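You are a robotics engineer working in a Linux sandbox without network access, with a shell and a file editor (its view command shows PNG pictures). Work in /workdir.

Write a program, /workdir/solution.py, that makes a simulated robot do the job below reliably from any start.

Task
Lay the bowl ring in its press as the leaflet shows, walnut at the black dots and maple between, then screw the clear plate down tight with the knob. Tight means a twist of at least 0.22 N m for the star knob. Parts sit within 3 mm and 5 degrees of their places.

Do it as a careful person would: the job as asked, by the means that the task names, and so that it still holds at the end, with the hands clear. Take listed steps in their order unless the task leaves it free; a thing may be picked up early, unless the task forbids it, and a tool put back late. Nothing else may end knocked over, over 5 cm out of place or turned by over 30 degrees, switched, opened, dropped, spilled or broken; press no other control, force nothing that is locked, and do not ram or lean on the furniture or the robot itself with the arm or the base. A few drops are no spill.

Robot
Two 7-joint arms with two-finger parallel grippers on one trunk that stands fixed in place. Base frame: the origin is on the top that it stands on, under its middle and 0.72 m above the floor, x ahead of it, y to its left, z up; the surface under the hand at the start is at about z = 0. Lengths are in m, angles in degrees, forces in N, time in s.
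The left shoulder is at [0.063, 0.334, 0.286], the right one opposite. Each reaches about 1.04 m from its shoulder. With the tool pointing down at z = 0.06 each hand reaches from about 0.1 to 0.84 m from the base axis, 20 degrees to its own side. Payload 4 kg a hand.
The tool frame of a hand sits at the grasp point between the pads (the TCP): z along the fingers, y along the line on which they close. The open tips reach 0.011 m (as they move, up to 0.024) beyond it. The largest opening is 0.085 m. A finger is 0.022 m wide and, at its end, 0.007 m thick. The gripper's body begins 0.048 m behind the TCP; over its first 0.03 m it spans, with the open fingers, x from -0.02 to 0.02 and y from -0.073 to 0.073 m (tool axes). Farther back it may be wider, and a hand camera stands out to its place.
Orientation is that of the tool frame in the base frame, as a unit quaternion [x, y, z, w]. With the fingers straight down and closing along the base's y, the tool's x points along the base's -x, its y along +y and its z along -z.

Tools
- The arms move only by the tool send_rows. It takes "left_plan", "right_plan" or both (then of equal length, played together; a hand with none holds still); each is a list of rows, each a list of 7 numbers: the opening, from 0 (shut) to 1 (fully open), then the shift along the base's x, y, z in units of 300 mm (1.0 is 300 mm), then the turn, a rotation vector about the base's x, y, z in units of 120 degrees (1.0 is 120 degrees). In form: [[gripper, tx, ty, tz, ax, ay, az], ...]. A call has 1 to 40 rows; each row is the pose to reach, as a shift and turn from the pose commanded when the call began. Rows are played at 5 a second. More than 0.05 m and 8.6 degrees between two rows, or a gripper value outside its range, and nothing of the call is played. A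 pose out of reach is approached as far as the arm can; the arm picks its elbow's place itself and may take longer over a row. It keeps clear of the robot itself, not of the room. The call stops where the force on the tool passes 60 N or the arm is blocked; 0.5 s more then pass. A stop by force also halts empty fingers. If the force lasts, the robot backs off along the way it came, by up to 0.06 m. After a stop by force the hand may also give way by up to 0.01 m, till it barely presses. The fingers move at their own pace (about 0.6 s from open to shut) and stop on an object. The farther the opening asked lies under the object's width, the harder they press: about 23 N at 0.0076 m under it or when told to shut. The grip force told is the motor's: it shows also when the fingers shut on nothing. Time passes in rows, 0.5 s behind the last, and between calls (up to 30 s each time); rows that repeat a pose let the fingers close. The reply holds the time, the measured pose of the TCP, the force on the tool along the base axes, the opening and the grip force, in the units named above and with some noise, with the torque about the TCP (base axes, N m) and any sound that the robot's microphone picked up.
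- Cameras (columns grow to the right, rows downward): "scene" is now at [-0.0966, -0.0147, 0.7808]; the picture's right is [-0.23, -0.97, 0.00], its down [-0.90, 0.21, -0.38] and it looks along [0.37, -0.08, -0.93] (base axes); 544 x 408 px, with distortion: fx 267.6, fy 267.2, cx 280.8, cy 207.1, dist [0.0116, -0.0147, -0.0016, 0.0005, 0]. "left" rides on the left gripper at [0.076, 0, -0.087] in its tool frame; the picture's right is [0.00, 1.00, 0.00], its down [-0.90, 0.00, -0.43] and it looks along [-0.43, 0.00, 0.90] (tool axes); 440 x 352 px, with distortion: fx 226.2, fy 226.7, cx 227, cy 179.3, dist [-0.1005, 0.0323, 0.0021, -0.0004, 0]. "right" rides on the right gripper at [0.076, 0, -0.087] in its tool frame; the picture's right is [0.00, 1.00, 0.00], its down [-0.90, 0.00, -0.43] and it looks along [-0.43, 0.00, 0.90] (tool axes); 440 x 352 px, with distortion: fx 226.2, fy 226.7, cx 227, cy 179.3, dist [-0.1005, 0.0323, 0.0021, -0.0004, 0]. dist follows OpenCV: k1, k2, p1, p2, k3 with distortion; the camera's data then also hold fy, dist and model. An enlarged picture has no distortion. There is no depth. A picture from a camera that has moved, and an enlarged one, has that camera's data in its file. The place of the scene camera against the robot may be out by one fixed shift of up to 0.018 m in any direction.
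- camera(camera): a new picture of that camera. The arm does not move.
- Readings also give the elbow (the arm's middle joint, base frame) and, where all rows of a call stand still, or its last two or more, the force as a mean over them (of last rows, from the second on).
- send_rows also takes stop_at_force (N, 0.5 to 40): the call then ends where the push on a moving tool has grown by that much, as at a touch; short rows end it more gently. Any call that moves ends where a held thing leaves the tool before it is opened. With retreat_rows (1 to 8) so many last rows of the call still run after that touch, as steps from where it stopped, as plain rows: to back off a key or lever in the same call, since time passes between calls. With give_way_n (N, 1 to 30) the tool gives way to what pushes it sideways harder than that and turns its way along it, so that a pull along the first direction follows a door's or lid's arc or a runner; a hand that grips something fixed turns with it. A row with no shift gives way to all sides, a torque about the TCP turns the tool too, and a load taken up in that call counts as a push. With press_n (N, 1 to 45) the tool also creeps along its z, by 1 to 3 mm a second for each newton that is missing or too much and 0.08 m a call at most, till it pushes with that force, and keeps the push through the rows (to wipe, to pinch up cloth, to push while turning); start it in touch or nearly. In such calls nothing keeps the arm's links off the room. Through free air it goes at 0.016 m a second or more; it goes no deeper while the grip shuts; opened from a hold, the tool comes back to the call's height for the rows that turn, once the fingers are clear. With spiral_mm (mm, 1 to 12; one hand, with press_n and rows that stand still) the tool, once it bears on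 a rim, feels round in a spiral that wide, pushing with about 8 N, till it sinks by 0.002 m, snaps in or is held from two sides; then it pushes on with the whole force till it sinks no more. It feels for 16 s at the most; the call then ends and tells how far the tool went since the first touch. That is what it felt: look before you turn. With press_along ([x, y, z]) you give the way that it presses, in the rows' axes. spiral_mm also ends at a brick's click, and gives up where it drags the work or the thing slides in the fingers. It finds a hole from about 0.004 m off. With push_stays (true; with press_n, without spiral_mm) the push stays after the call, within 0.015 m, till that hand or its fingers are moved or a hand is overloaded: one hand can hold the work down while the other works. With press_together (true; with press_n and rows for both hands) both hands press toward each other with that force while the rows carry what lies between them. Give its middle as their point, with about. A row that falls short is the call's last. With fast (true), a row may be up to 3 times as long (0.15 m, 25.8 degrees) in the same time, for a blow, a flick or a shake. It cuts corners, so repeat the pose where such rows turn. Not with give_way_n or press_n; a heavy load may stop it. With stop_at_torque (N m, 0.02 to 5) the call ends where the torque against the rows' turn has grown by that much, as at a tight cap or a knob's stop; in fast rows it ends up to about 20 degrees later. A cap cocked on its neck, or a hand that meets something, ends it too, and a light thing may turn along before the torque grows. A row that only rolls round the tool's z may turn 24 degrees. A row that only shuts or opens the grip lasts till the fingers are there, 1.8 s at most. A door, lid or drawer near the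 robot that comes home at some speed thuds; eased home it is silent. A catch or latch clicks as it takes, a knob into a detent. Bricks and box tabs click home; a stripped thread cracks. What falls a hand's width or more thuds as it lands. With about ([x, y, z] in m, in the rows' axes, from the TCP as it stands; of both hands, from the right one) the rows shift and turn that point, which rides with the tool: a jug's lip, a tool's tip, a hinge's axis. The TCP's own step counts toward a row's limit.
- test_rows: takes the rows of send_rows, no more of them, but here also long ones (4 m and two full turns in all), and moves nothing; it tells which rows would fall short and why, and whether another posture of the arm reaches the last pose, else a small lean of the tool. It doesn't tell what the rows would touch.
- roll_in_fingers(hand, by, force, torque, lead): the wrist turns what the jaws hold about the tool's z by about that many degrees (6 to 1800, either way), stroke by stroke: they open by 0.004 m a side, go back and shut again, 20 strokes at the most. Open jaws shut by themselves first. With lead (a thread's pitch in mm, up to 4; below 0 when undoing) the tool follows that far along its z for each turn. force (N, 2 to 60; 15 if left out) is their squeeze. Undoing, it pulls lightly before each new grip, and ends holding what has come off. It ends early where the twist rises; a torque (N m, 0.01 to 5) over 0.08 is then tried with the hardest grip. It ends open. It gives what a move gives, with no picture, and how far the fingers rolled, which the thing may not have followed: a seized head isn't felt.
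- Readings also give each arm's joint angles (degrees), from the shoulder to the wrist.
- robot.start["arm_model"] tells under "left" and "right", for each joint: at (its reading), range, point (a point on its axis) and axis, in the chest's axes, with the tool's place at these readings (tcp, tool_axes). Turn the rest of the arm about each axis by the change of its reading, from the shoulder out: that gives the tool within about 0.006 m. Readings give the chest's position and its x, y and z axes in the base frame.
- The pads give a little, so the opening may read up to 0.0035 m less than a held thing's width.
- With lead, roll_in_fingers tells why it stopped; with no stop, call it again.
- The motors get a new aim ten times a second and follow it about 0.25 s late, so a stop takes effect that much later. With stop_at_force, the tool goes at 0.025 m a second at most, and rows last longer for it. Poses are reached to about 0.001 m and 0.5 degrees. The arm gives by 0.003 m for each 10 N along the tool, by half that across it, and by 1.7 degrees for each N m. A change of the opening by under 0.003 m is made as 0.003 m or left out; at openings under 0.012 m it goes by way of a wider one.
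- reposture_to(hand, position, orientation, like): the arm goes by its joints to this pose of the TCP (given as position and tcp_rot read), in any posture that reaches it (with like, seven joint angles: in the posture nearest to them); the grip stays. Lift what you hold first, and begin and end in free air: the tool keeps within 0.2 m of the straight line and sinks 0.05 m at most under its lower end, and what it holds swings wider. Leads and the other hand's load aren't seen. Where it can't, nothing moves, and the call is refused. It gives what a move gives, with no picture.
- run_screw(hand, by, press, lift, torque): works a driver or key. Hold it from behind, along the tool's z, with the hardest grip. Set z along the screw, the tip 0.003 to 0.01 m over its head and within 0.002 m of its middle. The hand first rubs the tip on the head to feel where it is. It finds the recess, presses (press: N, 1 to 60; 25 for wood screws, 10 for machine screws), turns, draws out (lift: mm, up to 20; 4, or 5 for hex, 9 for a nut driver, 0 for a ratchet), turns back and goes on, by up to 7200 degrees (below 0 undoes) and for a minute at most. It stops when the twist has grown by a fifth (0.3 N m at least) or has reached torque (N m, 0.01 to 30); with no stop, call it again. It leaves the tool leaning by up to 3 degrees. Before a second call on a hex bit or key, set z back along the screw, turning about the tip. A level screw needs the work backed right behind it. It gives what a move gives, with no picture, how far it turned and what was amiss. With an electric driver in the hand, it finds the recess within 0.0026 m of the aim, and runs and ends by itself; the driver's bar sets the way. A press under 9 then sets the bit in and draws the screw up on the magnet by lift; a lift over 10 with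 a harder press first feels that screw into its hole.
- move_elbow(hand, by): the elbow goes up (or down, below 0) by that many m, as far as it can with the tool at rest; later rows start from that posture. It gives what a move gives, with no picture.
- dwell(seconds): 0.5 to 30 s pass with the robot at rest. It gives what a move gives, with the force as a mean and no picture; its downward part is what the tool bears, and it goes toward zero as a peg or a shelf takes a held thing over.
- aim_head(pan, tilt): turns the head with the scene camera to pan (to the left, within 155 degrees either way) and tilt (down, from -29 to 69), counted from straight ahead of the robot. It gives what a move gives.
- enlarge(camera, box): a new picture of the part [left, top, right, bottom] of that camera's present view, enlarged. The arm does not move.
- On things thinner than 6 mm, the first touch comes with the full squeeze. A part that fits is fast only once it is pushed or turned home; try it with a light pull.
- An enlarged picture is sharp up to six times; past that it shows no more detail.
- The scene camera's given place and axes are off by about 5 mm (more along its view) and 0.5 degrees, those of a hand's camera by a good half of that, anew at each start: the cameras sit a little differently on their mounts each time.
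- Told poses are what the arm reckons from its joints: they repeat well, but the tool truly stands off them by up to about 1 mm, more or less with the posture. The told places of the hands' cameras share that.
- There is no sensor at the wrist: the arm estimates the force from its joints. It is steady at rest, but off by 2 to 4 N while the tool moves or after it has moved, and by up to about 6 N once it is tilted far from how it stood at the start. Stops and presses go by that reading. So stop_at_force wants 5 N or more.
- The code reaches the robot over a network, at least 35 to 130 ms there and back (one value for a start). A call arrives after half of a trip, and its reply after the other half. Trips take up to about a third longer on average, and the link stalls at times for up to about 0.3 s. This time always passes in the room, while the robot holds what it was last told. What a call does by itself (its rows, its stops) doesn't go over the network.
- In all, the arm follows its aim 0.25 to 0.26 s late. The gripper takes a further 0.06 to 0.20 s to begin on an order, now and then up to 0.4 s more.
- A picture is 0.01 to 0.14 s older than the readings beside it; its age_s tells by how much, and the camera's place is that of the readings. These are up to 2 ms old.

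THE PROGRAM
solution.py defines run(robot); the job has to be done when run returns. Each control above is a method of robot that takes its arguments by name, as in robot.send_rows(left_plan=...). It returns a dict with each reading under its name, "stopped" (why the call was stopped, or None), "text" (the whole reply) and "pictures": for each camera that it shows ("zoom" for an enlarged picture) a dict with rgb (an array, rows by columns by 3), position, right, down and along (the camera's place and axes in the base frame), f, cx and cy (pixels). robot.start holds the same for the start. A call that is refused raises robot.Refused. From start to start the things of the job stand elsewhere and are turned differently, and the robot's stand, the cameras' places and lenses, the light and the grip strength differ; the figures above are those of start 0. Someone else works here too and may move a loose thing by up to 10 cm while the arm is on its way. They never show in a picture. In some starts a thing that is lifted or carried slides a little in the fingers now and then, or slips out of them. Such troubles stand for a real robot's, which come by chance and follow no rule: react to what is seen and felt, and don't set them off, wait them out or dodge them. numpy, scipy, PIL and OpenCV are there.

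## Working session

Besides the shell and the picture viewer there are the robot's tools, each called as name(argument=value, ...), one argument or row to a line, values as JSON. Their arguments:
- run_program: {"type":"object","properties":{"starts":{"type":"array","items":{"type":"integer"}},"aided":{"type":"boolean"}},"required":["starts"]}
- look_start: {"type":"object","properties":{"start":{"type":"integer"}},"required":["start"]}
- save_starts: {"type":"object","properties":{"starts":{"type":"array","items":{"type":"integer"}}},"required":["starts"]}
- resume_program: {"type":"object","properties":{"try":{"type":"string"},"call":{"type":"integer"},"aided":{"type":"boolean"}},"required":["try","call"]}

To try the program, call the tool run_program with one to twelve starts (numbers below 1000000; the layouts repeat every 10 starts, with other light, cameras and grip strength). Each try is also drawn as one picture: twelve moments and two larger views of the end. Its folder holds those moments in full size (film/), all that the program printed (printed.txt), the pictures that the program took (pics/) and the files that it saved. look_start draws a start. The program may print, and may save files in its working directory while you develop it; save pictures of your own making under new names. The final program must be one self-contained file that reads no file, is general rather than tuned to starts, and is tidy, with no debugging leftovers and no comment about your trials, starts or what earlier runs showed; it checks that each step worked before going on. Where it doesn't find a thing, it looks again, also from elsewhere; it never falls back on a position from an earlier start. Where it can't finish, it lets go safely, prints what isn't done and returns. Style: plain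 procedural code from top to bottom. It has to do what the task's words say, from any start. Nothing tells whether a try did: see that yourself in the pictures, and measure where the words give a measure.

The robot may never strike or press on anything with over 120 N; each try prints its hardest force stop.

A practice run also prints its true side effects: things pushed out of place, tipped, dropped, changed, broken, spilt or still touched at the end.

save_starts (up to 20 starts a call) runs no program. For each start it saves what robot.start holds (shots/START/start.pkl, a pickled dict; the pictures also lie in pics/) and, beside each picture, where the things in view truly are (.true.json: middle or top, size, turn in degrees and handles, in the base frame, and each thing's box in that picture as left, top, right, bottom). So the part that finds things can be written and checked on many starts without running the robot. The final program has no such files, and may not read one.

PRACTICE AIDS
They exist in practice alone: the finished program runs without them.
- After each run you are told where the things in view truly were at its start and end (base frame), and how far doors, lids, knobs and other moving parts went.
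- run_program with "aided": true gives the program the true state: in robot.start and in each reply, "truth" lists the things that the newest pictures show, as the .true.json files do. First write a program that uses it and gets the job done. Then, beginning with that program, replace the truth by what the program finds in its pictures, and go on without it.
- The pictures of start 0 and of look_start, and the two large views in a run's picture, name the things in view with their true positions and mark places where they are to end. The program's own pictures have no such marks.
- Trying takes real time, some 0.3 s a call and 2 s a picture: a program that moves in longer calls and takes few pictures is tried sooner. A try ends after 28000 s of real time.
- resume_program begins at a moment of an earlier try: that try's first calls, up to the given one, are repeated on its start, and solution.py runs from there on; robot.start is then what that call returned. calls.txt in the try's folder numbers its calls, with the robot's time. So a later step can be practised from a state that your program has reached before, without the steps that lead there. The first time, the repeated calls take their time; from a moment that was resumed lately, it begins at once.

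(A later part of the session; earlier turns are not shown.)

```bash
cd /workdir && cat src/f_scan.py src/f_survey.py
```

```text
# ---------------------------------------------------------------- the press in three dimensions

def slot_pose(job, slot):
    heading = job.press_heading + 45 * slot
    return job.press + SLOT_CIRCLE * level(heading) + up(BOARD_TOP + 0.011), turn("Z", heading)


def covered(points, outline, pose, margin=0.0):
    """Which points lie over an upright convex outline, widened by a margin."""
    corners = np.array(outline)
    sides = np.roll(corners, -1, axis=0) - corners
    normals = sides[:, ::-1] * [1, -1] / np.linalg.norm(sides, axis=1, keepdims=True)
    local = ((points - pose[0]) @ pose[1])[..., :2]
    return np.all(local @ normals.T < np.sum(corners * normals, axis=1) + margin, axis=-1)


def known_heights(job, points):
    """How high the press, with what has been laid in it, stands over the points."""
    press, heights = press_pose(job), np.zeros(points.shape[:-1])
    for apothem, corners, height in ((BOARD_HALF, 4, BOARD_TOP), (0.078, 8, FENCE_TOP),
                                     (0.065, 8, BOARD_TOP), (0.0345, 8, 0.024)):
        outline = polygon(apothem / np.cos(np.pi / corners), corners, 180 / corners)
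        heights[covered(points, outline, press)] = height
    for slot in job.laid:
        heights[covered(points, shape_of("maple").outline, slot_pose(job, slot), 0.0005)] = RING_TOP
    if job.plate_on:
        heights[covered(points, polygon(shape_of("plate").radius, 16), press)] = PLATE_TOP
        heights[covered(points, shape_of("plate").outline, press)] = BOSS_TOP
    heights[covered(points, polygon(0.0045, 8), press)] = ROD_TOP
    return heights


def view_all_round(job, middle):
    """Pictures of a place from as many sides as the main hand can take them."""
    hand, pictures = job.main, []
    park(job, OTHER[hand])
    set_opening(job, hand, FULL_OPENING)
    postures = []
    for heading in range(0, 360, 60):
        point = middle + 0.02 * level(heading - 90)
        postures.append(posture_over(job, hand, point, 0.185, (0, 12), (heading, heading + 25)))
    postures = [q for q in postures if q is not None]
    postures.sort(key=lambda q: -q[6] * np.sign(job.reading[hand + "_joint angles"][6]))
    for q in postures:
        travel(job, hand, q)
        pictures.append(take_picture(job, hand, middle + up(0.03), SCAN_HALF))
    if len(pictures) < 3:
        raise Trouble("the press cannot be viewed from enough sides")
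    return pictures


def compare_views(pictures, middle):
    """For each millimetre cube over a place: how much its views disagree, and what they show."""
    grid = ground_grid(middle, SCAN_HALF, SCAN_HALF, 0.001)
    images = []
    for picture in pictures:
        image = cv2.GaussianBlur(tints_against_bench(picture), (0, 0), 1)
        grain = image[..., 2] - cv2.GaussianBlur(image[..., 2], (0, 0), 4)
        images.append(np.dstack([image, 0.2 * np.tanh(grain / 0.05)]))
    discord, colours, red_share = [], [], []
    for height in np.arange(0, SCAN_HEIGHT, 0.001):
        views = np.array([sample(image, project(picture, grid + up(height)))
                          for image, picture in zip(images, pictures)])
        ranked, count = np.sort(views, axis=0), np.isfinite(views).sum(0, keepdims=True)
        median = (np.take_along_axis(ranked, (count - 1) // 2, 0)
                  + np.take_along_axis(ranked, count // 2, 0))[0] / 2
        misfit = np.abs(views - median) @ np.float32([1, 0, 0.3, 1])
        discord.append(np.fmin(misfit, 0.15).mean(0))
        colours.append(np.nan_to_num(median[..., :3]).astype(np.float16))
        red_share.append(np.float32(redness(views) > RED).sum(0) / np.maximum(count[0, ..., 0], 3))
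    return SimpleNamespace(grid=grid, discord=np.array(discord), colours=np.array(colours),
                           red_share=np.array(red_share), views=list(zip(images, pictures)))


def slot_content(job, scan, slot):
    """The wood of the segment that sits fully down in a slot, or None.

    The views of what is in the slot show the same grain only at the height of its top.
    """
    core = scan.grid[covered(scan.grid, shape_of("maple").outline, slot_pose(job, slot), -0.003)]
    heights = np.arange(0.01, 0.07, 0.001)
    views = np.array([sample(image, project(picture, core + heights[:, None, None] * up(1)))
                      for image, picture in scan.views])
    grain = np.nan_to_num(views[..., 3])
    grain /= np.linalg.norm(grain, axis=2, keepdims=True) + 1e-9
    accord = (np.sum(grain.sum(0) ** 2, axis=1) / len(views) - 1) / (len(views) - 1)
    top = accord.argmax()
    tint = np.nanmedian(views[:, top, :, :3], axis=(0, 1))
    print("   slot", slot, heights[top].round(3), accord[top].round(2), tint.round(2))  #DEV
    return wood_of(tint) if abs(heights[top] - RING_TOP) < 0.0025 and accord[top] > 0.2 else None


def surface_of(kind):
    """Points about 3 mm apart on a part's surface, and their normals times their areas."""
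    shape = shape_of(kind)
    flat = ground_grid(np.zeros(3), 0.03, 0.03, 0.003).reshape(-1, 3)
    flat = flat[covered(flat, shape.outline, (np.zeros(3), np.eye(3)))]
    patches = [(point + up(side * shape.half), up(side * 0.003 ** 2))
               for point in flat for side in (1, -1)]
    rim = prism(shape.outline, 0)
    for start, end in zip(rim, np.roll(rim, -1, axis=0)):
        pieces = 1 + int(np.linalg.norm(end - start) / 0.004)
        for k, share in product(range(pieces), (-0.8, -0.4, 0, 0.4, 0.8)):
            patches.append((start + (k + 0.5) / pieces * (end - start) + up(share * shape.half),
                            np.cross(end - start, up(0.4 * shape.half)) / pieces))
    return np.array(patches).transpose(1, 0, 2)


def stray_evidence(job, scan, kind, known):
    """For each cube over the known heights, how much speaks for the surface of a stray part.

    The knob is red in all views. Other parts are where the views agree better than on the press.
    """
    if kind == "knob":
        gain = np.maximum(0.3 * (scan.red_share - 0.85), -0.03)
    else:
        unexplained = gaussian_filter(np.take_along_axis(scan.discord, known[None], 0)[0], 2)
        gain = cv2.morphologyEx(unexplained, cv2.MORPH_OPEN, disc(13)) - scan.discord
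        gain[(glow(scan.colours) < WARM) | (redness(scan.colours) > RED)] = -0.03
    ignored = beyond_leaflet(job, scan.grid)
    for post in POSTS:
        ignored |= apart(scan.grid, post) < 0.06
    ignored |= sum(apart(scan.grid, place) < 0.035 for place in job.missed) > 2
    gain[:, ignored] = -0.03
    gain[np.arange(len(gain))[:, None, None] < known + 5] = -0.03
    return gain


def find_stray(job, scan, kind):
    """A part posed to explain where the views contradict the press as it is known, or None.

    Random poses are bred: the best are kept and nudged, less in each round. Poses lose by
    sinking into the press or lying beside it, and those of the plate and the knob by tilting.
    """
    known = (known_heights(job, scan.grid) * 1000).round().astype(int)
    gain = stray_evidence(job, scan, kind, known)
    points, areas = surface_of(kind)
    farthest = BOARD_HALF + shape_of(kind).radius / 2
    rough = gaussian_filter(gain, (1.5, 3, 3))
    seeds = job.random.choice(np.argwhere(rough >= np.percentile(rough, 99.8)), 6000)
    positions = scan.grid[seeds[:, 1], seeds[:, 2]]
    positions[:, 2] = 0.001 * seeds[:, 0] - shape_of(kind).half
    axes = Rotation.from_quat(job.random.normal(size=(len(seeds), 4))).as_matrix()
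    for blur, spreads in ((2, (6, 5, 4, 4, 3, 3)), (1, (3, 2, 2, 1.5, 1.5, 1, 1, 0.7, 0.7, 0.5))):
        volume = gaussian_filter(gain, blur)
        for spread in spreads:
            cells = positions[:, None] + points @ axes.transpose(0, 2, 1) - scan.grid[0, 0]
            x, y, z = (1000 * cells).round().astype(int).transpose(2, 0, 1)
            x, y = np.clip([x, y], 0, len(known) - 1)
            facing = 1e6 * np.maximum(axes[:, 2] @ areas.T, 0)
            scores = np.sum(volume[np.clip(z, 0, len(gain) - 1), x, y] * facing, axis=1)
            scores -= 0.1 * np.clip(known[x, y] - z - 1, 0, 5).sum(1)
            scores -= 100 * (np.abs(positions - job.press)[:, :2].max(1) > farthest)
            scores -= 30 * (kind not in WOODS) * (1 - np.abs(axes[:, 2, 2]))
            best = np.argsort(-scores)[:150]
            nudges = job.random.normal(0, 0.001 * spread, (1500, 6))
            nudges[:150] = 0
            positions = np.tile(positions[best], (10, 1)) + 0.6 * nudges[:, :3]
            axes = (Rotation.from_rotvec(nudges[:, 3:] / 0.025).as_matrix()
                    @ np.tile(axes[best], (10, 1, 1)))
    print("stray", kind, positions[0].round(3), axes[0][:, 2].round(2), round(scores.max(), 1))  #DEV
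    if scores.max() < 0:
        return None
    if kind in WOODS:
        top = (z[best[0]].clip(0, len(gain) - 1), x[best[0]], y[best[0]])
        kind = wood_of(np.median(scan.colours[top][facing[best[0]] > 1].astype(float), axis=0))
    right_way_up = axes[0] @ turn("X", 180 * (axes[0][2, 2] < 0))
    return SimpleNamespace(kind=kind, position=positions[0], axes=right_way_up, clutter=NO_POINTS)


# ---------------------------------------------------------------- getting to know the bench

def begin(robot):
    """The state that the steps share."""
    job = SimpleNamespace(robot=robot, random=np.random.default_rng(0))
    # The robot: its readings, what each hand was last told, what is held, and the cameras.
    job.reading, job.aim, job.opening = dict(robot.start), {}, {}
    job.held, job.load = None, NO_BALLS
    job.lens = dict(robot.start["pictures"])
    job.mount_error = {camera: np.zeros(6) for camera in job.lens}
    # The bench: where it is bare, the loose parts seen on it, and where taking one has failed.
    job.bench, job.bare = ground_grid(np.array([0.25, 0, 0]), 0.3, 0.6, BENCH_CELL), False
    job.seen, job.doubtful, job.missed, job.failed_grasps = [], [], [], []
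    job.least_fit = GOOD_FIT
    # The press: what is done, and whether it has to be inspected.
    job.press_heading, job.laid = None, set()
    job.plate_on = job.knob_on = job.tight = job.in_doubt = job.plate_astray = False
    for hand in SIDE:
        job.aim[hand] = position, axes = tool_pose(job, hand)
        job.opening[hand] = FULL_OPENING
        lens = job.lens[hand]
        job.lens[hand] = dict(lens, position=(lens["position"] - position) @ axes,
                              **{key: lens[key] @ axes for key in ("right", "down", "along")})
    return job


def survey(job):
    """Find the wall, the leaflet and the press, and choose the hand that works at the press."""
    for pan, tilt in ((None, None), (0, 62), (25, 62), (-25, 62), (0, 50)):
        if pan is not None:
            call(job, "aim_head", pan=pan, tilt=tilt)
            job.lens["scene"] = take_picture(job, "scene")
        job.wall, job.leaflet = find_room(job.lens["scene"])
        job.press = find_press(job.lens["scene"])
        if job.wall and job.leaflet and job.press is not None:
            job.main = "right" if job.press[1] > 0 else "left"
            return
    raise Trouble("the press and its leaflet are not in sight")


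def dot_places(x, y, heading):
    return np.array([[x, y, FENCE_TOP] + DOT_CIRCLE * level(heading + 90 * k) for k in range(4)])


def calibrate(job):
    """View the dots from several sides to learn the press's pose and how the main camera sits."""
    hand, views = job.main, []
    park(job, OTHER[hand])
    postures = []
    for closing in range(0, 360, 30):
        axes = tool_axes(level(closing))
        q = best_posture(job, hand, job.press + up(0.17) - 0.01 * axes[:, 0], axes)[0]
        if q is not None:
            postures.append(q)
    postures.sort(key=lambda q: -q[6] * np.sign(job.reading[hand + "_joint angles"][6]))
    for first in (1, 0, 2):
        for q in postures[first::3]:
            travel(job, hand, q)
            picture = take_picture(job, hand, job.press + up(FENCE_TOP), 0.12)
            dots = find_dots(picture, job.press)
            if dots is not None:
                views.append((picture, dots))
        if len(views) >= 3:
            break
    else:
        raise Trouble("the dots of the press are not in sight")

    def misfit(unknown):
        places = dot_places(*unknown[:3])
        errors = [unknown[3:6] / 0.006, unknown[6:] / 0.01]
        for picture, dots in views:
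            nearest = np.linalg.norm(dots[:, None] - places, axis=2).argmin(1)
            errors.append(project(remounted(picture, unknown[3:]), places[nearest])
                          - project(picture, dots))
        return np.concatenate(errors, axis=None)

    dots = views[0][1]
    guess = [*dots.mean(0)[:2], wrap(heading_of(dots[0] - dots[2]), 90), *np.zeros(6)]
    found = least_squares(misfit, guess, x_scale="jac", loss="soft_l1").x
    print("calibrated", len(views), found.round(5).tolist(), np.abs(misfit(found)).max().round(2))  #DEV
    shift = np.array([*found[:2], 0]) - job.press
    job.press, job.press_heading = job.press + shift, found[2]
    job.mount_error[hand] = found[3:]
    job.mount_error["scene"][:3] = [shift @ job.lens["scene"][key]
                                    for key in ("right", "down", "along")]
    job.wall.middle, job.leaflet.middle = job.wall.middle + shift, job.leaflet.middle + shift


def scan_bench(job, camera):
    """Spot the loose parts in a whole picture, and note where the blue top shows bare."""
    picture = take_picture(job, camera)
    if camera == "scene":
        view = sample(tints_against_bench(picture), project(picture, job.bench))
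        job.bare |= (view[..., 0] < 0.17) & (view[..., 2] > -0.9)
    return spot_parts(job, picture)


def look_at(job, camera, near):
    """The parts that a close picture shows around a place, the nearest first."""
    picture, parts = take_picture(job, camera, near, 0.09), []
    for spot in spot_parts(job, picture):
        part = locate_part(job, picture, spot) if apart(spot.position, near) < 0.035 else None
        print("   look", camera, spot.kind, spot.position[:2].round(3), part and (part.kind, part.position.round(4), round(heading_of(part.axes[:, 0]) - 90, 1), part.axes[2].round(2), round(part.fit, 2), part.others))  #DEV
        if part and part.fit > job.least_fit:
            parts.append(part)
    return sorted(parts, key=lambda part: apart(part.position, near))


def viewpoints(job):
    """Bring one camera after another to bear on the bench, and name it each time."""
    for hand in SIDE:
        park(job, hand)
    yield "scene"
    side = -SIDE[job.main]
    for height in (0.24, 0.16):
        for x, y in ((0.2, 0.52), (0.2, 0.3), (-0.05, 0.5), (0.42, 0.45), (0.0, 0.13), (0.35, 0.1),
                     (0.2, -0.1), (0.0, -0.13), (0.4, -0.25), (0.2, -0.45)):
            for hand in (OTHER[job.main], job.main):
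                q = posture_over(job, hand, np.array([x, y * side, 0]), height)
                if q is not None:
                    park(job, OTHER[hand])
                    set_opening(job, hand, FULL_OPENING)
                    travel(job, hand, q)
                    yield hand
                    break


def remember(job, part):
    job.seen = [old for old in job.seen if apart(old.position, part.position) > 0.02] + [part]


def find_part(job, kind):
    """A loose part of a kind: one seen earlier on, else the first that a search turns up.

    The scene camera is not believed about places where nothing could be taken before.
    After a search in vain, the press is inspected and shapes need not fit so well.
    """
    search = viewpoints(job)
    while not any(part.kind == kind for part in job.seen):
        camera = next(search, None)
        if camera is None:
            job.seen, job.doubtful, job.in_doubt, job.least_fit = [], [], True, POOR_FIT
            raise Trouble(f"no loose {kind} is in sight")
        for spot in scan_bench(job, camera):
            known = [old.position for old in job.seen] + (job.doubtful if camera == "scene" else [])
            if all(apart(place, spot.position) > 0.015 for place in known):
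                for part in look_at(job, camera, spot.position):
                    remember(job, part)
    distances = [apart(part.position, job.press) if part.kind == kind else np.inf
                 for part in job.seen]
    return job.seen.pop(int(np.argmin(distances)))
```

```bash
cd /workdir && cat src/g_fetch.py src/h_lay.py
```

```text
# ---------------------------------------------------------------- fetching a part

def grips_of(part):
    """Directions along which the jaws can close, the widths met, and how poor each grip is."""
    x, y, z = part.axes.T
    if part.kind in WOODS:
        grips = [(x, 0.028, 0), (y, 0.052, 3), (z, 0.022, 0)]
    else:
        width = KNOB_WIDTH if part.kind == "knob" else 0.036
        step = 60 if part.kind == "knob" and not is_level(part) else 15
        grips = [(part.axes @ level(a), width, 0) for a in range(0, 180, step)]
    return [(sign * closing, width, flaw) for closing, width, flaw in grips for sign in (1, -1)
            if abs(closing[2]) < 0.65]


def fit_grasp(job, grasp):
    """Work out the tool's pose, shifted or raised to keep the fingers clear, and its drawback.

    Fingers that are to lean in the press grip higher up, to pass the fence and the neighbours.
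    From end to end a segment is taken by its corners, as the slanted faces would slip away.
    """
    part, closing, width = grasp.part, grasp.closing, grasp.width
    axes, aside = tool_axes(closing, grasp.pitch), np.cross(closing, up(1))
    by_corners = part.kind in WOODS and abs(closing @ part.axes[:, 1]) > 0.9
    slant = axes[:, 2] * [1, 1, 0] * (grasp.direct or by_corners)
    reach = 0.012 if part.kind in WOODS and not by_corners else 0.005
    shifts = np.array(list(product(np.linspace(-reach, reach, 5), (-0.0045, 0, 0.0045))))
    positions = (part.position - (FINGER_TIP - shape_of(part.kind).depth) * axes[:, 2]
                 + 0.006 * slant + up(0.008 * np.linalg.norm(slant) * grasp.direct)
                 + 0.013 * by_corners * part.axes[:, 0] + shifts @ np.array([aside, closing]))
    fingers = np.array([[x, side * (width / 2 + FINGER_PLAY + out), FINGER_TIP - back]
                        for x in np.linspace(-0.011, 0.011, 5) for side in (1, -1)
                        for out, back in ((0, 0), (0.004, 0), (0.008, 0), (0.013, 0.014),
                                          (0.02, 0.03))])
    fingers = positions[:, None] + fingers @ axes.T
    rises = np.maximum(known_heights(job, fingers) + 0.0015 - fingers[..., 2], 0).max(1)
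    if part.kind == "plate":
        rises = np.maximum(rises, 0.011 * np.linalg.norm(np.cross(axes[:, 2], part.axes[:, 2])))
    offsets = np.abs((part.clutter - part.position) @ np.c_[aside, closing] - shifts[:, None])
    in_the_way = np.all(np.abs(offsets - [0, width / 2 + 0.01]) < [0.012, 0.006], axis=2)
    crowding = in_the_way.sum(1) * CLUTTER_CELL ** 2 / (0.024 * 0.012)
    drawbacks = 800 * rises + 8 * np.sqrt(crowding) + np.abs(shifts) @ [200, 300]
    best = drawbacks.argmin()
    grasp.tool, grasp.drawback = (positions[best] + up(rises[best]), axes), drawbacks[best]
    grasp.direct &= rises[best] < 0.002 and shifts[best, 0] == 0


def lies_plainly(job, part):
    """Whether a part stands upright on the bench, and not on the edge of the press."""
    foot = placed(shape_of(part.kind).foot, (part.position, part.axes))
    return is_level(part) and foot[:, 2].min() < 0.002 and not covered(
        foot, polygon(np.sqrt(2) * BOARD_HALF, 4, 45), press_pose(job), -0.003).any()


def seating_pose(job, slot, part, tool):
    """The tool's pose when a segment that it holds like that sits in a slot."""
    place, seated = slot_pose(job, slot)
    change = seated @ part.axes.T
    return place + change @ (tool[0] - part.position), change @ tool[1]


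def posture_over_slot(job, slot, position, axes):
    """The best posture from which the tool can come down on the fence and into a slot."""
    beside = position + OVER_FENCE * slot_pose(job, slot)[1][:, 0]
    return best_posture(job, job.main, [beside * [1, 1, 0] + up(HOVER), beside], axes)


def least_lean(job, slot):
    """How far the hand has to lean along the ring to get past the robot's own body to a slot."""
    place, seated = slot_pose(job, slot)
    for lean, sign, side in product(PITCHES, (1, -1), (1, -1)):
        axes = tool_axes(sign * seated[:, 0], side * lean)
        if posture_over_slot(job, slot, place - FINGER_TIP * axes[:, 2], axes)[0] is not None:
            return lean
    raise Trouble("a place in the press is out of reach")


def rightings(grasp):
    """Turns that level a held part as far as the tool can lean, the fullest first.

    Each comes with the tilt that it leaves.
    """
    top, tool = grasp.part.axes[:, 2], grasp.tool[1]
    options = []
    for top in (top, -top) if grasp.part.kind in WOODS else (top,):
        tilt = np.degrees(np.arccos(np.clip(top[2], -1, 1)))
        hinge = np.cross(top, up(1)) if abs(top[2]) < 0.99 else -tool[:, 1]
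        for left in np.arange(0, tilt + 1, 5):
            change = Rotation.from_rotvec((tilt - left) * hinge / np.linalg.norm(hinge), True)
            camera_side, _, fingers = change.apply(tool.T)
            if fingers[2] < -level(56)[0] and camera_side[2] > -level(49)[1]:
                options.append((left, change.as_matrix()))
    options.sort(key=lambda option: option[0])
    return options[:2] + options[4::4]


def plan_grasp(job, part, slot=None):
    """The cheapest grasp of a part, or None. With a direct one it can go straight to its place."""
    best, lean = SimpleNamespace(cost=np.inf), 0 if slot is None else least_lean(job, slot)
    for pitch, hand, (closing, width, flaw) in product(
            sorted({*PITCHES, -lean}, key=abs), (job.main, OTHER[job.main]), grips_of(part)):
        cost = abs(pitch) / 10 + flaw + 6 * abs(closing[2]) + 0.5 * job.random.random()
        if cost + 7 * (hand != job.main) >= best.cost:
            continue
        direct = hand == job.main and abs(pitch) == lean and not flaw and lies_plainly(job, part)
        grasp = SimpleNamespace(part=part, hand=hand, closing=closing, width=width, pitch=pitch,
                                direct=direct)
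        fit_grasp(job, grasp)
        (position, axes), end = grasp.tool, None
        if grasp.direct and slot is not None:
            end, strain = posture_over_slot(job, slot, *seating_pose(job, slot, part, grasp.tool))
            grasp.direct = end is not None
            cost += strain if grasp.direct else 0
        cost += grasp.drawback + (6 + lean / 4) * (not grasp.direct) + (hand != job.main)
        cost += 5 * sum(apart(position, old) < 0.02 and np.trace(axes.T @ old_axes) > 2.85
                        for old, old_axes in job.failed_grasps)
        if not is_level(part):
            cost += max(0, min((left for left, _ in rightings(grasp)), default=180) - 35) / 3
        if cost >= best.cost or grasp.drawback > 25:
            continue
        hover = position + (max(0.07, HOVER - position[2]) / axes[2, 2]) * axes[:, 2]
        grasp.posture, strain = best_posture(job, hand, [hover, position], axes)
        grasp.cost = cost + strain
        if end is not None and grasp.posture is not None:
            grasp.cost += np.abs(end - grasp.posture).max() / 150
        best = min(best, grasp, key=lambda option: option.cost)
    if np.isinf(best.cost):
        return None
    print("grasp", part.kind, best.hand, best.pitch, best.closing.round(2), best.width, best.direct, round(best.drawback, 1), round(best.cost, 1))  #DEV
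    return best


def holds(job):
    hand = job.held.hand
    return job.reading[hand + "_grip_force"] > 8 and job.reading[hand + "_width"] > SHUT + 0.003


def look_again(job, grasp):
    """From over a part, see exactly how it lies, and fit the grasp to that."""
    old = grasp.part
    parts = look_at(job, grasp.hand, old.position)
    for part in parts:
        remember(job, part)
    if not parts:
        job.doubtful.append(old.position)
        raise Trouble(f"the {old.kind} is no longer there")
    part = parts[0]
    closings = [closing for closing, width, _ in grips_of(part) if width == grasp.width]
    closing = max(closings, key=lambda closing: closing @ grasp.closing, default=np.zeros(3))
    if (part.kind != old.kind or closing @ grasp.closing < 0.8
            or abs(part.axes[:, 2] @ old.axes[:, 2]) < 0.9 or is_level(part) != is_level(old)):
        raise Trouble(f"the {old.kind} lies differently now")
    bearable = grasp.drawback + 3
    grasp.part, grasp.closing = part, closing
    grasp.direct &= lies_plainly(job, part)
    fit_grasp(job, grasp)
    if grasp.drawback > bearable:
        raise Trouble(f"the {old.kind} needs another grip")
    job.seen = [other for other in job.seen if other is not part]


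def comes_free(job):
    """Pull lightly at the held part; gives whether it rises."""
    hand = job.held.hand
    before = job.reading[hand + "_position"][2]
    move(job, hand, job.aim[hand][0] + up(0.012), rest=2, stop_at_force=14)
    return job.reading[hand + "_position"][2] > before + 0.004


def lift(job):
    """Raise the held part clear of the press. One that is stuck is left where it is."""
    hand, part, (position, _) = job.held.hand, job.held.part, job.held.tool
    foot = placed(shape_of(part.kind).foot, (part.position, part.axes))
    height = max(HOVER, CARRY + position[2] - foot[:, 2].min())
    if job.aim[hand][0][2] < height - 0.012 and not comes_free(job):
        job.knob_on |= part.kind == "knob" and job.plate_on
        let_go(job)
        raise Trouble(f"the {part.kind} is stuck")
    move(job, hand, job.aim[hand][0] + up(max(0, height - job.aim[hand][0][2])))
    if not holds(job):
        raise Trouble(f"the {part.kind} did not come along")


def take(job, grasp, look=True):
    """Go over a part, grip it and lift it."""
    hand = grasp.hand
    job.failed_grasps.append(grasp.tool)
    park(job, OTHER[hand])
    set_opening(job, hand, grasp.width + 2 * FINGER_PLAY)
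    travel(job, hand, grasp.posture)
    if look:
        look_again(job, grasp)
    part, (position, axes) = grasp.part, grasp.tool
    move(job, hand, position - (0.026 if look else 0.05) * axes[:, 2], axes)
    touched = move(job, hand, position, stop_at_force=8)["stopped"]
    grasp.direct &= np.linalg.norm(position - job.aim[hand][0]) < 0.002
    if touched:
        move(job, hand, job.aim[hand][0] - 0.001 * axes[:, 2])
    job.held, grasp.tool = grasp, job.aim[hand]
    position = grasp.tool[0]
    grasp.direct &= abs(set_opening(job, hand, SHUT) - grasp.width + 0.001) < 0.003
    if not holds(job):
        let_go(job)
        raise Trouble(f"the {part.kind} was not between the fingers")
    part.position = part.position - (part.position - position) @ axes[:, 1] * axes[:, 1]
    foot = placed(shape_of(part.kind).foot, (part.position, part.axes))
    job.load = np.c_[(foot - position) @ axes, np.full(len(foot), 0.01)]
    lift(job)
    job.failed_grasps.clear()


def back_off(job, hand):
    """Draw the fingers back along their length, then rise to a safe height."""
    position, axes = job.aim[hand]
    if position[2] < HOVER - 0.005:
        if axes[2, 2] > -0.995:
            position = position - 0.035 * axes[:, 2]
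            move(job, hand, position)
        move(job, hand, position + up(max(0, HOVER - position[2])))


def let_go(job, gap=0.012):
    hand = job.held.hand
    job.held, job.load = None, NO_BALLS
    set_opening(job, hand, min(job.reading[hand + "_width"] + gap, FULL_OPENING))
    back_off(job, hand)


def free_places(job, part):
    """Bare places on the bench that suit the main hand, the nearest to a part first."""
    spots, grid = scan_bench(job, "scene"), job.bench
    bare = job.bare & (np.abs(grid - job.press).max(2) > BOARD_HALF) & (grid[..., 0] > 0.05)
    for other in spots + job.seen:
        bare &= apart(grid, other.position) > shape_of(other.kind).radius
    bare = cv2.morphologyEx(np.uint8(bare), cv2.MORPH_CLOSE, disc(3))
    room = cv2.distanceTransform(np.pad(bare, 1), cv2.DIST_L2, 5)[1:-1, 1:-1] * BENCH_CELL
    reach = apart(grid, SHOULDER[job.main])
    good = (room > shape_of(part.kind).radius + 0.025) & (reach > 0.3) & (reach < 0.68)
    places = grid[::4, ::4][good[::4, ::4]]
    return places[np.argsort(np.linalg.norm(places - part.position, axis=1))]


def plan_set_down(job):
    """For a bare place: the arm's posture over it, the tool's position and the part there."""
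    hand, part, (tool_position, tool) = job.held.hand, job.held.part, job.held.tool
    places = free_places(job, part)
    for _, righting in rightings(job.held):
        best = (np.inf,)
        for place in places[:30].tolist() + places[30::4].tolist():
            distance = 10 * np.linalg.norm(place - part.position)
            if distance > best[0]:
                break
            for heading in range(0, 360, 40):
                change = turn("Z", heading) @ righting
                there = SimpleNamespace(kind=part.kind, axes=change @ part.axes, clutter=NO_POINTS)
                there.position = place + up(rest_height(part.kind, there.axes))
                position = there.position + change @ (tool_position - part.position)
                q, strain = best_posture(job, hand, [position + up(CARRY), position], change @ tool)
                cost = distance + strain + 0.5 * job.random.random()
                if cost < best[0]:
                    best = (cost, q, position, there)
        if np.isfinite(best[0]):
            return best[1:]
    raise Trouble(f"there is no room to put the {part.kind} down")


def set_aside(job):
    """Put the held part down where the main hand can take it well."""
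    hand = job.held.hand
    q, position, part = plan_set_down(job)
    print("   set aside at", part.position.round(3), part.axes[2].round(2))  #DEV
    travel(job, hand, q)
    move(job, hand, position + up(0.02))
    move(job, hand, position - up(0.008), stop_at_force=6)
    let_go(job, 0.012 if is_level(part) else 0.024)
    if is_level(part):
        remember(job, part)


def plan_drag(job, part, post):
    """How to draw a part away from a post by its top, or None.

    The shut fingers lean, so the lower edge of their tips touches, as near the middle as it can.
    """
    away = heading_of(part.position - post)
    corners = placed(corners_of(part.kind), (part.position, part.axes))
    top = corners[corners[:, 2] > corners[:, 2].max() - 0.004].mean(0)
    ends = [part.position + DRAG * level(away + aside) for aside in range(-75, 76, 15)]
    way = max(ends, key=lambda end: min(apart(end, post), np.abs(end - job.press)[:2].max() - 0.03))
    way, best = way - part.position, SimpleNamespace(cost=np.inf)
    for short, pitch, aside, hand in product(
            (0, 0.004, 0.008, 0.012), (39, -39, 52, -52, 26, -26, 65),
            sorted(range(-60, 61, 15), key=abs), SIDE):
        cost = 1000 * short + abs(pitch) / 13 + abs(aside) / 30 + 3 * job.random.random()
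        if cost < best.cost:
            axes = tool_axes(level(away + aside + 90 * np.sign(pitch)), pitch)
            position = (top + short * level(away + aside) - FINGER_TIP * axes[:, 2]
                        + 0.011 * np.sign(pitch) * axes[:, 0])
            posture, strain = best_posture(
                job, hand, [position - 0.1 * axes[:, 2], position, position + way], axes)
            if cost + strain < best.cost:
                best = SimpleNamespace(cost=cost + strain, hand=hand, posture=posture,
                                       tool=(position, axes), way=way)
                best.note = (short, pitch, aside)  #DEV
    return best if np.isfinite(best.cost) else None


def drag_out(job, drag):
    """Feel for the top of a part, press lightly on it and slide it over the bench."""
    hand, (position, axes) = drag.hand, drag.tool
    print("drag", hand, drag.note, drag.way.round(3), round(drag.cost, 1))  #DEV
    job.seen = [part for part in job.seen if apart(part.position, position) > 0.1]
    park(job, OTHER[hand])
    set_opening(job, hand, 0)
    travel(job, hand, drag.posture)
    move(job, hand, position + up(0.012), axes, stop_at_force=8)
    if move(job, hand, job.aim[hand][0] - up(0.02), stop_at_force=6)["stopped"]:
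        shifts = np.linspace(0.1, 1, 10)[:, None] * drag.way
        play(job, hand, shifts, np.zeros_like(shifts), press_n=8, press_along=[0, 0, -1])
    move(job, hand, job.aim[hand][0] + up(0.02))
    back_off(job, hand)


def pick_up(job, part, slot=None, look=True):
    """Take a part and give the grasp. One too near the robot for that is drawn away from it."""
    grasp = plan_grasp(job, part, slot)
    post = min(POSTS, key=lambda post: apart(post, part.position))
    if apart(post, part.position) < 0.13 and (grasp is None or len(job.failed_grasps) > 2):
        job.failed_grasps.clear()
        drag = plan_drag(job, part, post)
        if drag is not None:
            drag_out(job, drag)
            raise Trouble(f"the {part.kind} lay too near the robot to be gripped")
    if grasp is None:
        job.doubtful.append(part.position)
        raise Trouble(f"the {part.kind} lies out of reach")
    take(job, grasp, look)
    return grasp


def fetch(job, kind, slot=None):
    """Get a part of a kind into the main hand, held upright."""
    for _ in range(4):
        grasp = pick_up(job, find_part(job, kind), slot)
        if grasp.direct:
            return
        set_aside(job)
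    raise Trouble(f"no good grip on the {kind} was found")


# ---------------------------------------------------------------- laying the ring

def lower(job, place, height):
    """Go down over a place till the held part bears on something; gives the tool's height."""
    move(job, job.main, place * [1, 1, 0] + up(height), stop_at_force=8)
    return job.reading[job.main + "_position"][2]


def wiggle(job, seated, size):
    """Press lightly and circle ever less widely, so that a segment slips off the chamfers."""
    position, axes = job.aim[job.main]
    angles = np.radians(np.arange(1, 21) * 45)[:, None]
    sizes = size * np.clip(np.linspace(1.8, 0, 20), 0, 1)[:, None]
    shifts = sizes * (np.sin(angles) * seated[:, 1] + 0.6 * np.cos(angles) * seated[:, 0])
    play(job, job.main, shifts, np.zeros_like(shifts), press_n=8, press_along=[0, 0, -1])
    height = job.reading[job.main + "_position"][2]
    job.aim[job.main] = (position * [1, 1, 0] + up(height - 0.002), axes)
    return height


def lay_segment(job, slot):
    """Rest a segment on the fence, where the gap is wider, slide it inward and seat it."""
    kind, hand = WOODS[slot % 2], job.main
    fetch(job, kind, slot)
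    seated = slot_pose(job, slot)[1]
    seat, axes = seating_pose(job, slot, job.held.part, job.held.tool)
    beside = seat + OVER_FENCE * seated[:, 0]
    travel(job, hand, posture_over_slot(job, slot, seat, axes)[0])
    move(job, hand, beside + up(0.033), axes)
    on_fence = lower(job, beside, seat[2] + 0.001)
    print("   fence", round(on_fence - seat[2], 4))  #DEV
    if not 0.003 < on_fence - seat[2] < 0.017:
        raise Trouble(f"the {kind} did not come down on the fence")
    move(job, hand, seat * [1, 1, 0] + up(on_fence + 0.001))
    lower(job, seat, on_fence - 0.012)
    for size in (0.0015, 0.003):
        depth = on_fence - wiggle(job, seated, size)
        print("   depth", round(depth, 4))  #DEV
        if depth > FENCE_TOP - BOARD_TOP - 0.002:
            break
    else:
        raise Trouble(f"the {kind} did not go into its place")
    move(job, hand, job.aim[hand][0] + up(0.002))
    let_go(job, 0.006)
    job.laid.add(slot)


def inspect_press(job):
    """See what sits right in the press, and take off a part that lies astray on it."""
    scan = compare_views(view_all_round(job, job.press), job.press)
    stray = find_stray(job, scan, "plate") if job.plate_astray else None
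    job.plate_astray = stray is not None
    if stray is None and not job.plate_on:
        job.laid = {slot for slot in range(8) if slot_content(job, scan, slot) == WOODS[slot % 2]}
    if stray is None and (job.plate_on or len(job.laid) < 8):
        stray = find_stray(job, scan, "knob" if job.plate_on else "maple")
    if job.plate_astray and apart(stray.position, job.press) < 0.004:
        travel(job, job.main, over_rod(job, HOVER))
        if is_down(job, "plate"):
            stray, job.plate_on, job.plate_astray = None, True, False
    job.in_doubt = stray is not None
    if job.in_doubt:
        job.missed.append(stray.position)
        pick_up(job, stray, look=False)
        job.missed.clear()
        set_aside(job)
        raise Trouble(f"the {stray.kind} lay astray on the press")
```

```bash
cd /workdir && cat src/i_clamp.py src/j_main.py; cat src/x19.py src/x0.py src/dev.py; cat w/pr.sh w/lp.py
```

```text
# ---------------------------------------------------------------- plate and knob

def over_rod(job, height):
    """A posture over the rod from which the wrist can turn far in the sense that tightens."""
    postures = [best_posture(job, job.main, job.press + up(height), tool_axes(level(heading)))[0]
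                for heading in range(0, 360, 20)]
    return min((q for q in postures if q is not None), default=None,
               key=lambda q: abs(SIDE[job.main] * q[6] + 135))


def gap_under(job, kind):
    """How far the plate or the knob is above its seat, seen from over the rod; None if unseen."""
    under = RING_TOP if kind == "plate" else BOSS_TOP
    seat = job.press + up(under + rest_height(kind, np.eye(3)))
    picture = take_picture(job, job.main, seat, 0.045)
    slides = [job.aim[job.main][1][:, 1], up(1)]
    fits = [fit_edges(picture, kind, (seat + up(gap), turn("Z", heading)), slides, up(1), 0.004)
            for gap in (0, 0.006) for heading in range(0, shape_of(kind).period, 15)]
    pose, fit = max(fits, key=lambda option: option[1])
    print("   gap", kind, (pose[0] - seat).round(4), round(heading_of(pose[1][:, 0]), 1), round(fit, 2))  #DEV
    return pose[0][2] - seat[2] if fit > 0.42 and apart(pose[0], seat) < 0.003 else None


def is_down(job, kind):
    gap = gap_under(job, kind)
    return gap is not None and gap < 0.003


def twist_about_rod(job, angle, step, **options):
    """Turn the tool where it is, in the sense that tightens."""
    twists = np.arange(step, angle + step, step)[:, None] * up(-1)
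    return play(job, job.main, np.zeros_like(twists), twists, **options)


def lay_plate(job):
    """Thread the plate on the rod, boss up, and lower it onto the ring."""
    hand = job.main
    fetch(job, "plate")
    hang = job.held.tool[0][2]
    travel(job, hand, posture_over(job, hand, job.press, hang + CARRY, [0]))
    move(job, hand, job.press + up(hang + ROD_TOP + 0.012))
    height = lower(job, job.press, hang + RING_TOP - 0.004)
    if height > hang + ROD_TOP - 0.008:
        move(job, hand, job.aim[hand][0], rest=3, press_n=10, spiral_mm=4)
        height = lower(job, tool_pose(job, hand)[0], hang + RING_TOP - 0.004)
    print("   plate at", round(height - hang - RING_TOP, 4))  #DEV
    if height > hang + RING_TOP + 0.012:
        raise Trouble("the plate did not go down the rod")
    let_go(job)
    move(job, hand, job.press + up(HOVER))
    job.plate_on = is_down(job, "plate")
    if not job.plate_on:
        job.in_doubt = job.plate_astray = True
        raise Trouble("the plate does not lie flat on the ring")


def start_knob(job):
    """Press the knob on the rod and turn it till a light pull no longer takes it off."""
    hand = job.main
    fetch(job, "knob")
    hang = job.held.tool[0][2]
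    travel(job, hand, over_rod(job, hang + CARRY))
    height = lower(job, job.press, hang + ROD_TOP - 0.004)
    print("   knob at", round(height - hang - ROD_TOP, 4))  #DEV
    if height > hang + ROD_TOP + 0.012:
        raise Trouble("the knob did not come down on the rod")
    twist_about_rod(job, 280, 14, press_n=7)
    if comes_free(job):
        raise Trouble("the knob did not take the thread")
    job.knob_on = True
    let_go(job)


def straddle_knob(job):
    """Bring the open fingers down round the knob on the rod."""
    hand = job.main
    set_opening(job, hand, KNOB_WIDTH + 0.02)
    travel(job, hand, over_rod(job, HOVER))
    gap = gap_under(job, "knob")
    if gap is None:
        job.knob_on, job.in_doubt = False, True
        raise Trouble("the knob is not on the rod")
    star = job.press + up(BOSS_TOP + gap + rest_height("knob", np.eye(3)))
    if move(job, hand, star + up(FINGER_TIP - shape_of("knob").depth), stop_at_force=10)["stopped"]:
        raise Trouble("the fingers did not get round the knob")


def withstands_twist(job):
    """Turn the knob on, a little at a time; gives whether it comes to resist hard enough."""
    key = job.main + "_wrist_torque"
    idle = twist_about_rod(job, 12, 4)[key][2]
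    set_opening(job, job.main, SHUT)
    try:
        for _ in range(12):
            twist = twist_about_rod(job, 4, 2)[key][2] - idle
            print("   twist", round(twist, 2))  #DEV
            if twist > TIGHTEN_TO:
                return True
        return False
    finally:
        set_opening(job, job.main, KNOB_WIDTH + 0.02)


def tighten_knob(job):
    """Run the knob down, then check by the twist and by eye that it is tight on the plate."""
    hand = job.main
    straddle_knob(job)
    for _ in range(5):
        if command(job, hand, "roll_in_fingers", by=1800, force=15, torque=TIGHTEN_TO,
                   lead=THREAD_PITCH_MM)["stopped"]:
            break
    back_off(job, hand)
    straddle_knob(job)
    tight = any(withstands_twist(job) for _ in range(3))
    back_off(job, hand)
    job.tight = tight and is_down(job, "knob")
    if not job.tight:
        raise Trouble("the knob is not tight on the plate")


# ---------------------------------------------------------------- the job

def next_step(job):
    """Do the first thing that is still to be done, in the order of the leaflet."""
    open_slots = [slot for slot in (0, 2, 4, 6, 1, 3, 5, 7) if slot not in job.laid]
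    if job.press_heading is None:
        calibrate(job)
    elif job.in_doubt:
        inspect_press(job)
    elif open_slots:
        lay_segment(job, open_slots[0])
        job.in_doubt = len(open_slots) == 1
    elif not job.plate_on:
        lay_plate(job)
    elif not job.knob_on:
        start_knob(job)
    else:
        tighten_knob(job)


def note_mishap(job):
    """A part that was in the hand near the press may have ended up on it."""
    if job.held and apart(job.aim[job.held.hand][0], job.press) < 0.27:
        job.in_doubt = True
        job.plate_astray |= job.held.part.kind == "plate"


def free_hands(job):
    """Put down what is still held, and bring the hands up."""
    if job.held and holds(job):
        lift(job)
        set_aside(job)
    elif job.held:
        let_go(job)
    for hand in SIDE:
        back_off(job, hand)


def work(job):
    """Go on, after mishaps too, till the knob is tight or one step has failed too often."""
    mishaps = Counter()
    while not job.tight:
        try:
            free_hands(job)
            next_step(job)
        except Trouble as trouble:
            print(f"Mishap: {trouble}.")
            progress = len(job.laid) + job.plate_on + job.knob_on
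            mishaps[progress] += 1
            if mishaps[progress] == MISHAPS_PER_STEP:
                raise
            note_mishap(job)


def put_down_here(job):
    """Lower what is still held onto whatever lies below, and let go."""
    if job.held:
        hand = job.held.hand
        move(job, hand, job.aim[hand][0] * [1, 1, 0], stop_at_force=6)
        let_go(job)


def stand_clear(job):
    """Leave nothing in the hands and the arms out of the way, as far as that can be done."""
    for step, *arguments in ((free_hands,), (put_down_here,), (park, "left"), (park, "right")) * 2:
        try:
            step(job, *arguments)
        except Trouble as trouble:
            print(f"Mishap: {trouble}.")


def run(robot):
    job = begin(robot)
    try:
        survey(job)
    except Trouble as trouble:
        print(f"Nothing is done: {trouble}.")
        return
    try:
        work(job)
        print("The ring is laid and the plate is screwed down tight.")
    except Trouble:
        steps = {f"{8 - len(job.laid)} segments are not laid": len(job.laid) == 8,
                 "the plate is not on": job.plate_on, "the knob is not tight": job.tight}
        print("Giving up:", "; ".join(text for text, done in steps.items() if not done) + ".")
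    stand_clear(job)
def run(robot):
    job = begin(SimpleNamespace(start=pickle.load(open('/workdir/shots/64/start.pkl', 'rb')))); survey(job)
    found = np.array([0.21133, 0.15107, 0.35468, 0.00052, 0.00069, -0.00234, 0.00581, -0.0001, -0.00021]); shift = np.array([*found[:2], 0]) - job.press
    job.press, job.press_heading = job.press + shift, found[2]
    job.mount_error[job.main] = found[3:]
    job.mount_error["scene"][:3] = [shift @ job.lens["scene"][key] for key in ("right", "down", "along")]
    job.wall.middle, job.leaflet.middle = job.wall.middle + shift, job.leaflet.middle + shift
    job.robot = robot; job.reading.update(robot.start)
    for h in SIDE: job.aim[h] = tool_pose(job, h); job.opening[h] = min(0.085, job.reading[h + '_width'])
    job.laid = {0, 2, 4}
    truth(job, 'walnut', 'maple')
    global next_step
    step = next_step
    def next_step(job):
        if len(job.laid) >= 4: raise Done
        try: step(job)
        finally: truth(job, 'walnut')
    try: work(job)
    except (Done, Trouble) as e: print(repr(e))


import pickle, time
_run = run
class _Proxy:
    def __init__(s, robot):
        s._r = robot; s.start = robot.start; s.Refused = robot.Refused; s.log = [('start', {}, robot.start)]
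    def __getattr__(s, name):
        def call(**kw):
            try:
                r = getattr(s._r, name)(**kw)
            except s._r.Refused as e:
                print('   REFUSED', name, e); raise
            s.log.append((name, kw, r))
            h = kw.get('hand') or ('left' if 'left_plan' in kw else 'right')
            if h + '_position' in r:
                extra = [l for l in r['text'].split('\n') if not l.startswith(('left_', 'right_', 'chest', 'head', 'time', 'left joints', 'right joints'))]
                if name == 'roll_in_fingers': extra.append(str(r[h + '_wrist_torque']))
                print('   #%d %s %.1fs %s' % (len(s.log) - 1, name[:5], r['time_s'], h[0]), r[h + '_position'], r[h + '_ft_force'], r[h + '_width'], r[h + '_grip_force'], [int(a) for a in r[h + '_joint angles']], *extra)
            else:
                print('   #%d %s' % (len(s.log) - 1, name), r['text'][:200] if name == 'test_rows' else '')
            return r
        return call
def run(robot):
    p = _Proxy(robot); t = time.time()
    try:
        _run(p)
    finally:
        pickle.dump(p.log, open('log.pkl', 'wb')); print('real', round(time.time() - t))

def revive(robot, name, found=None):
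    L = pickle.load(open(f'/workdir/runs/{name}/log.pkl', 'rb'))
    job = begin(SimpleNamespace(start=L[0][2])); survey(job); del L
    if found is None:
        line = [l for l in open(f'/workdir/runs/{name}/printed.txt') if l.startswith('calibrated')][0]
        found = eval(line[line.index('['):line.index(']') + 1])
    found = np.array(found); shift = np.array([*found[:2], 0]) - job.press
    job.press, job.press_heading = job.press + shift, found[2]
    job.mount_error[job.main] = found[3:]
    job.mount_error["scene"][:3] = [shift @ job.lens["scene"][key] for key in ("right", "down", "along")]
    job.wall.middle, job.leaflet.middle = job.wall.middle + shift, job.leaflet.middle + shift
    job.robot = robot; job.reading.update(robot.start)
    for h in SIDE: job.aim[h] = tool_pose(job, h); job.opening[h] = min(0.085, job.reading[h + '_width'])
    return job

def truth(job, *names):
    out = {}
    for cam in ('scene', job.main):
        for t in job.robot._r.camera(camera=cam).get('truth') or []:
            if any(n in t['name'] for n in names):
                out[(t['name'], tuple(t['centre']))] = (t['name'], t['centre'], 'yaw', t['yaw'], 'tilt', t['tilt'], t['foot_top_z'])
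    print('>> truth', *out.values())

def drop(job, point, rng, pitch=0):
    """carry the held part over a point, and lose it there"""
    hand = job.held.hand
    z = job.aim[hand][0][2]
    if point is not None:
        q = posture_over(job, hand, point * [1, 1, 0], z, [pitch], [rng.uniform(0, 360) + k for k in range(0, 360, 60)])
        travel(job, hand, q)
    tw = np.r_[rng.normal(0, 4, 2), 0]; sh = np.r_[rng.normal(0, 0.012, 2), 0]
    w = (job.reading[hand + '_width'] + 0.006) / 0.085; w0 = job.opening[hand] / 0.085
    rows = [[w, *(sh * k / 0.3), *(tw * k / 120)] for k in (0.5, 1, 1.5, 2)] + [[w0, *(sh * 2 / 0.3), *(tw * 2 / 120)]] * 4
    r = job.robot.send_rows(**{hand + '_plan': rows}); job.reading.update(r); job.aim[hand] = tool_pose(job, hand)
    truth(job, job.held.part.kind)
    raise Trouble('INJECTED drop')

class Done(Exception): pass
#!/bin/bash
# summary of a run's printout
grep -vE '^   #|^   (fence|first|look scene)' runs/$1/printed.txt | sed -E 's/np.float64//g; s/array//g; s/, \[\(.*$//' | cut -c1-170
import sys,pickle,cv2,numpy as np
# lp.py run cols scale idx...
L=pickle.load(open(f'runs/{sys.argv[1]}/log.pkl','rb'))
cols=int(sys.argv[2]); sc=float(sys.argv[3]); ims=[]
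for i in map(int,sys.argv[4:]):
    for k,p in L[i][2]['pictures'].items():
        im=cv2.resize(p['rgb'],(int(440*sc),int(352*sc)),interpolation=cv2.INTER_AREA if sc<1 else cv2.INTER_CUBIC)
        im=(255*(im/255)**0.8).astype(np.uint8); cv2.putText(im,str(i),(5,25),0,0.8,(255,255,0),2); ims.append(im)
while len(ims)%cols: ims.append(ims[0]*0)
cv2.imwrite('w/a.png',np.vstack([np.hstack(ims[k:k+cols]) for k in range(0,len(ims),cols)])[...,::-1])
```

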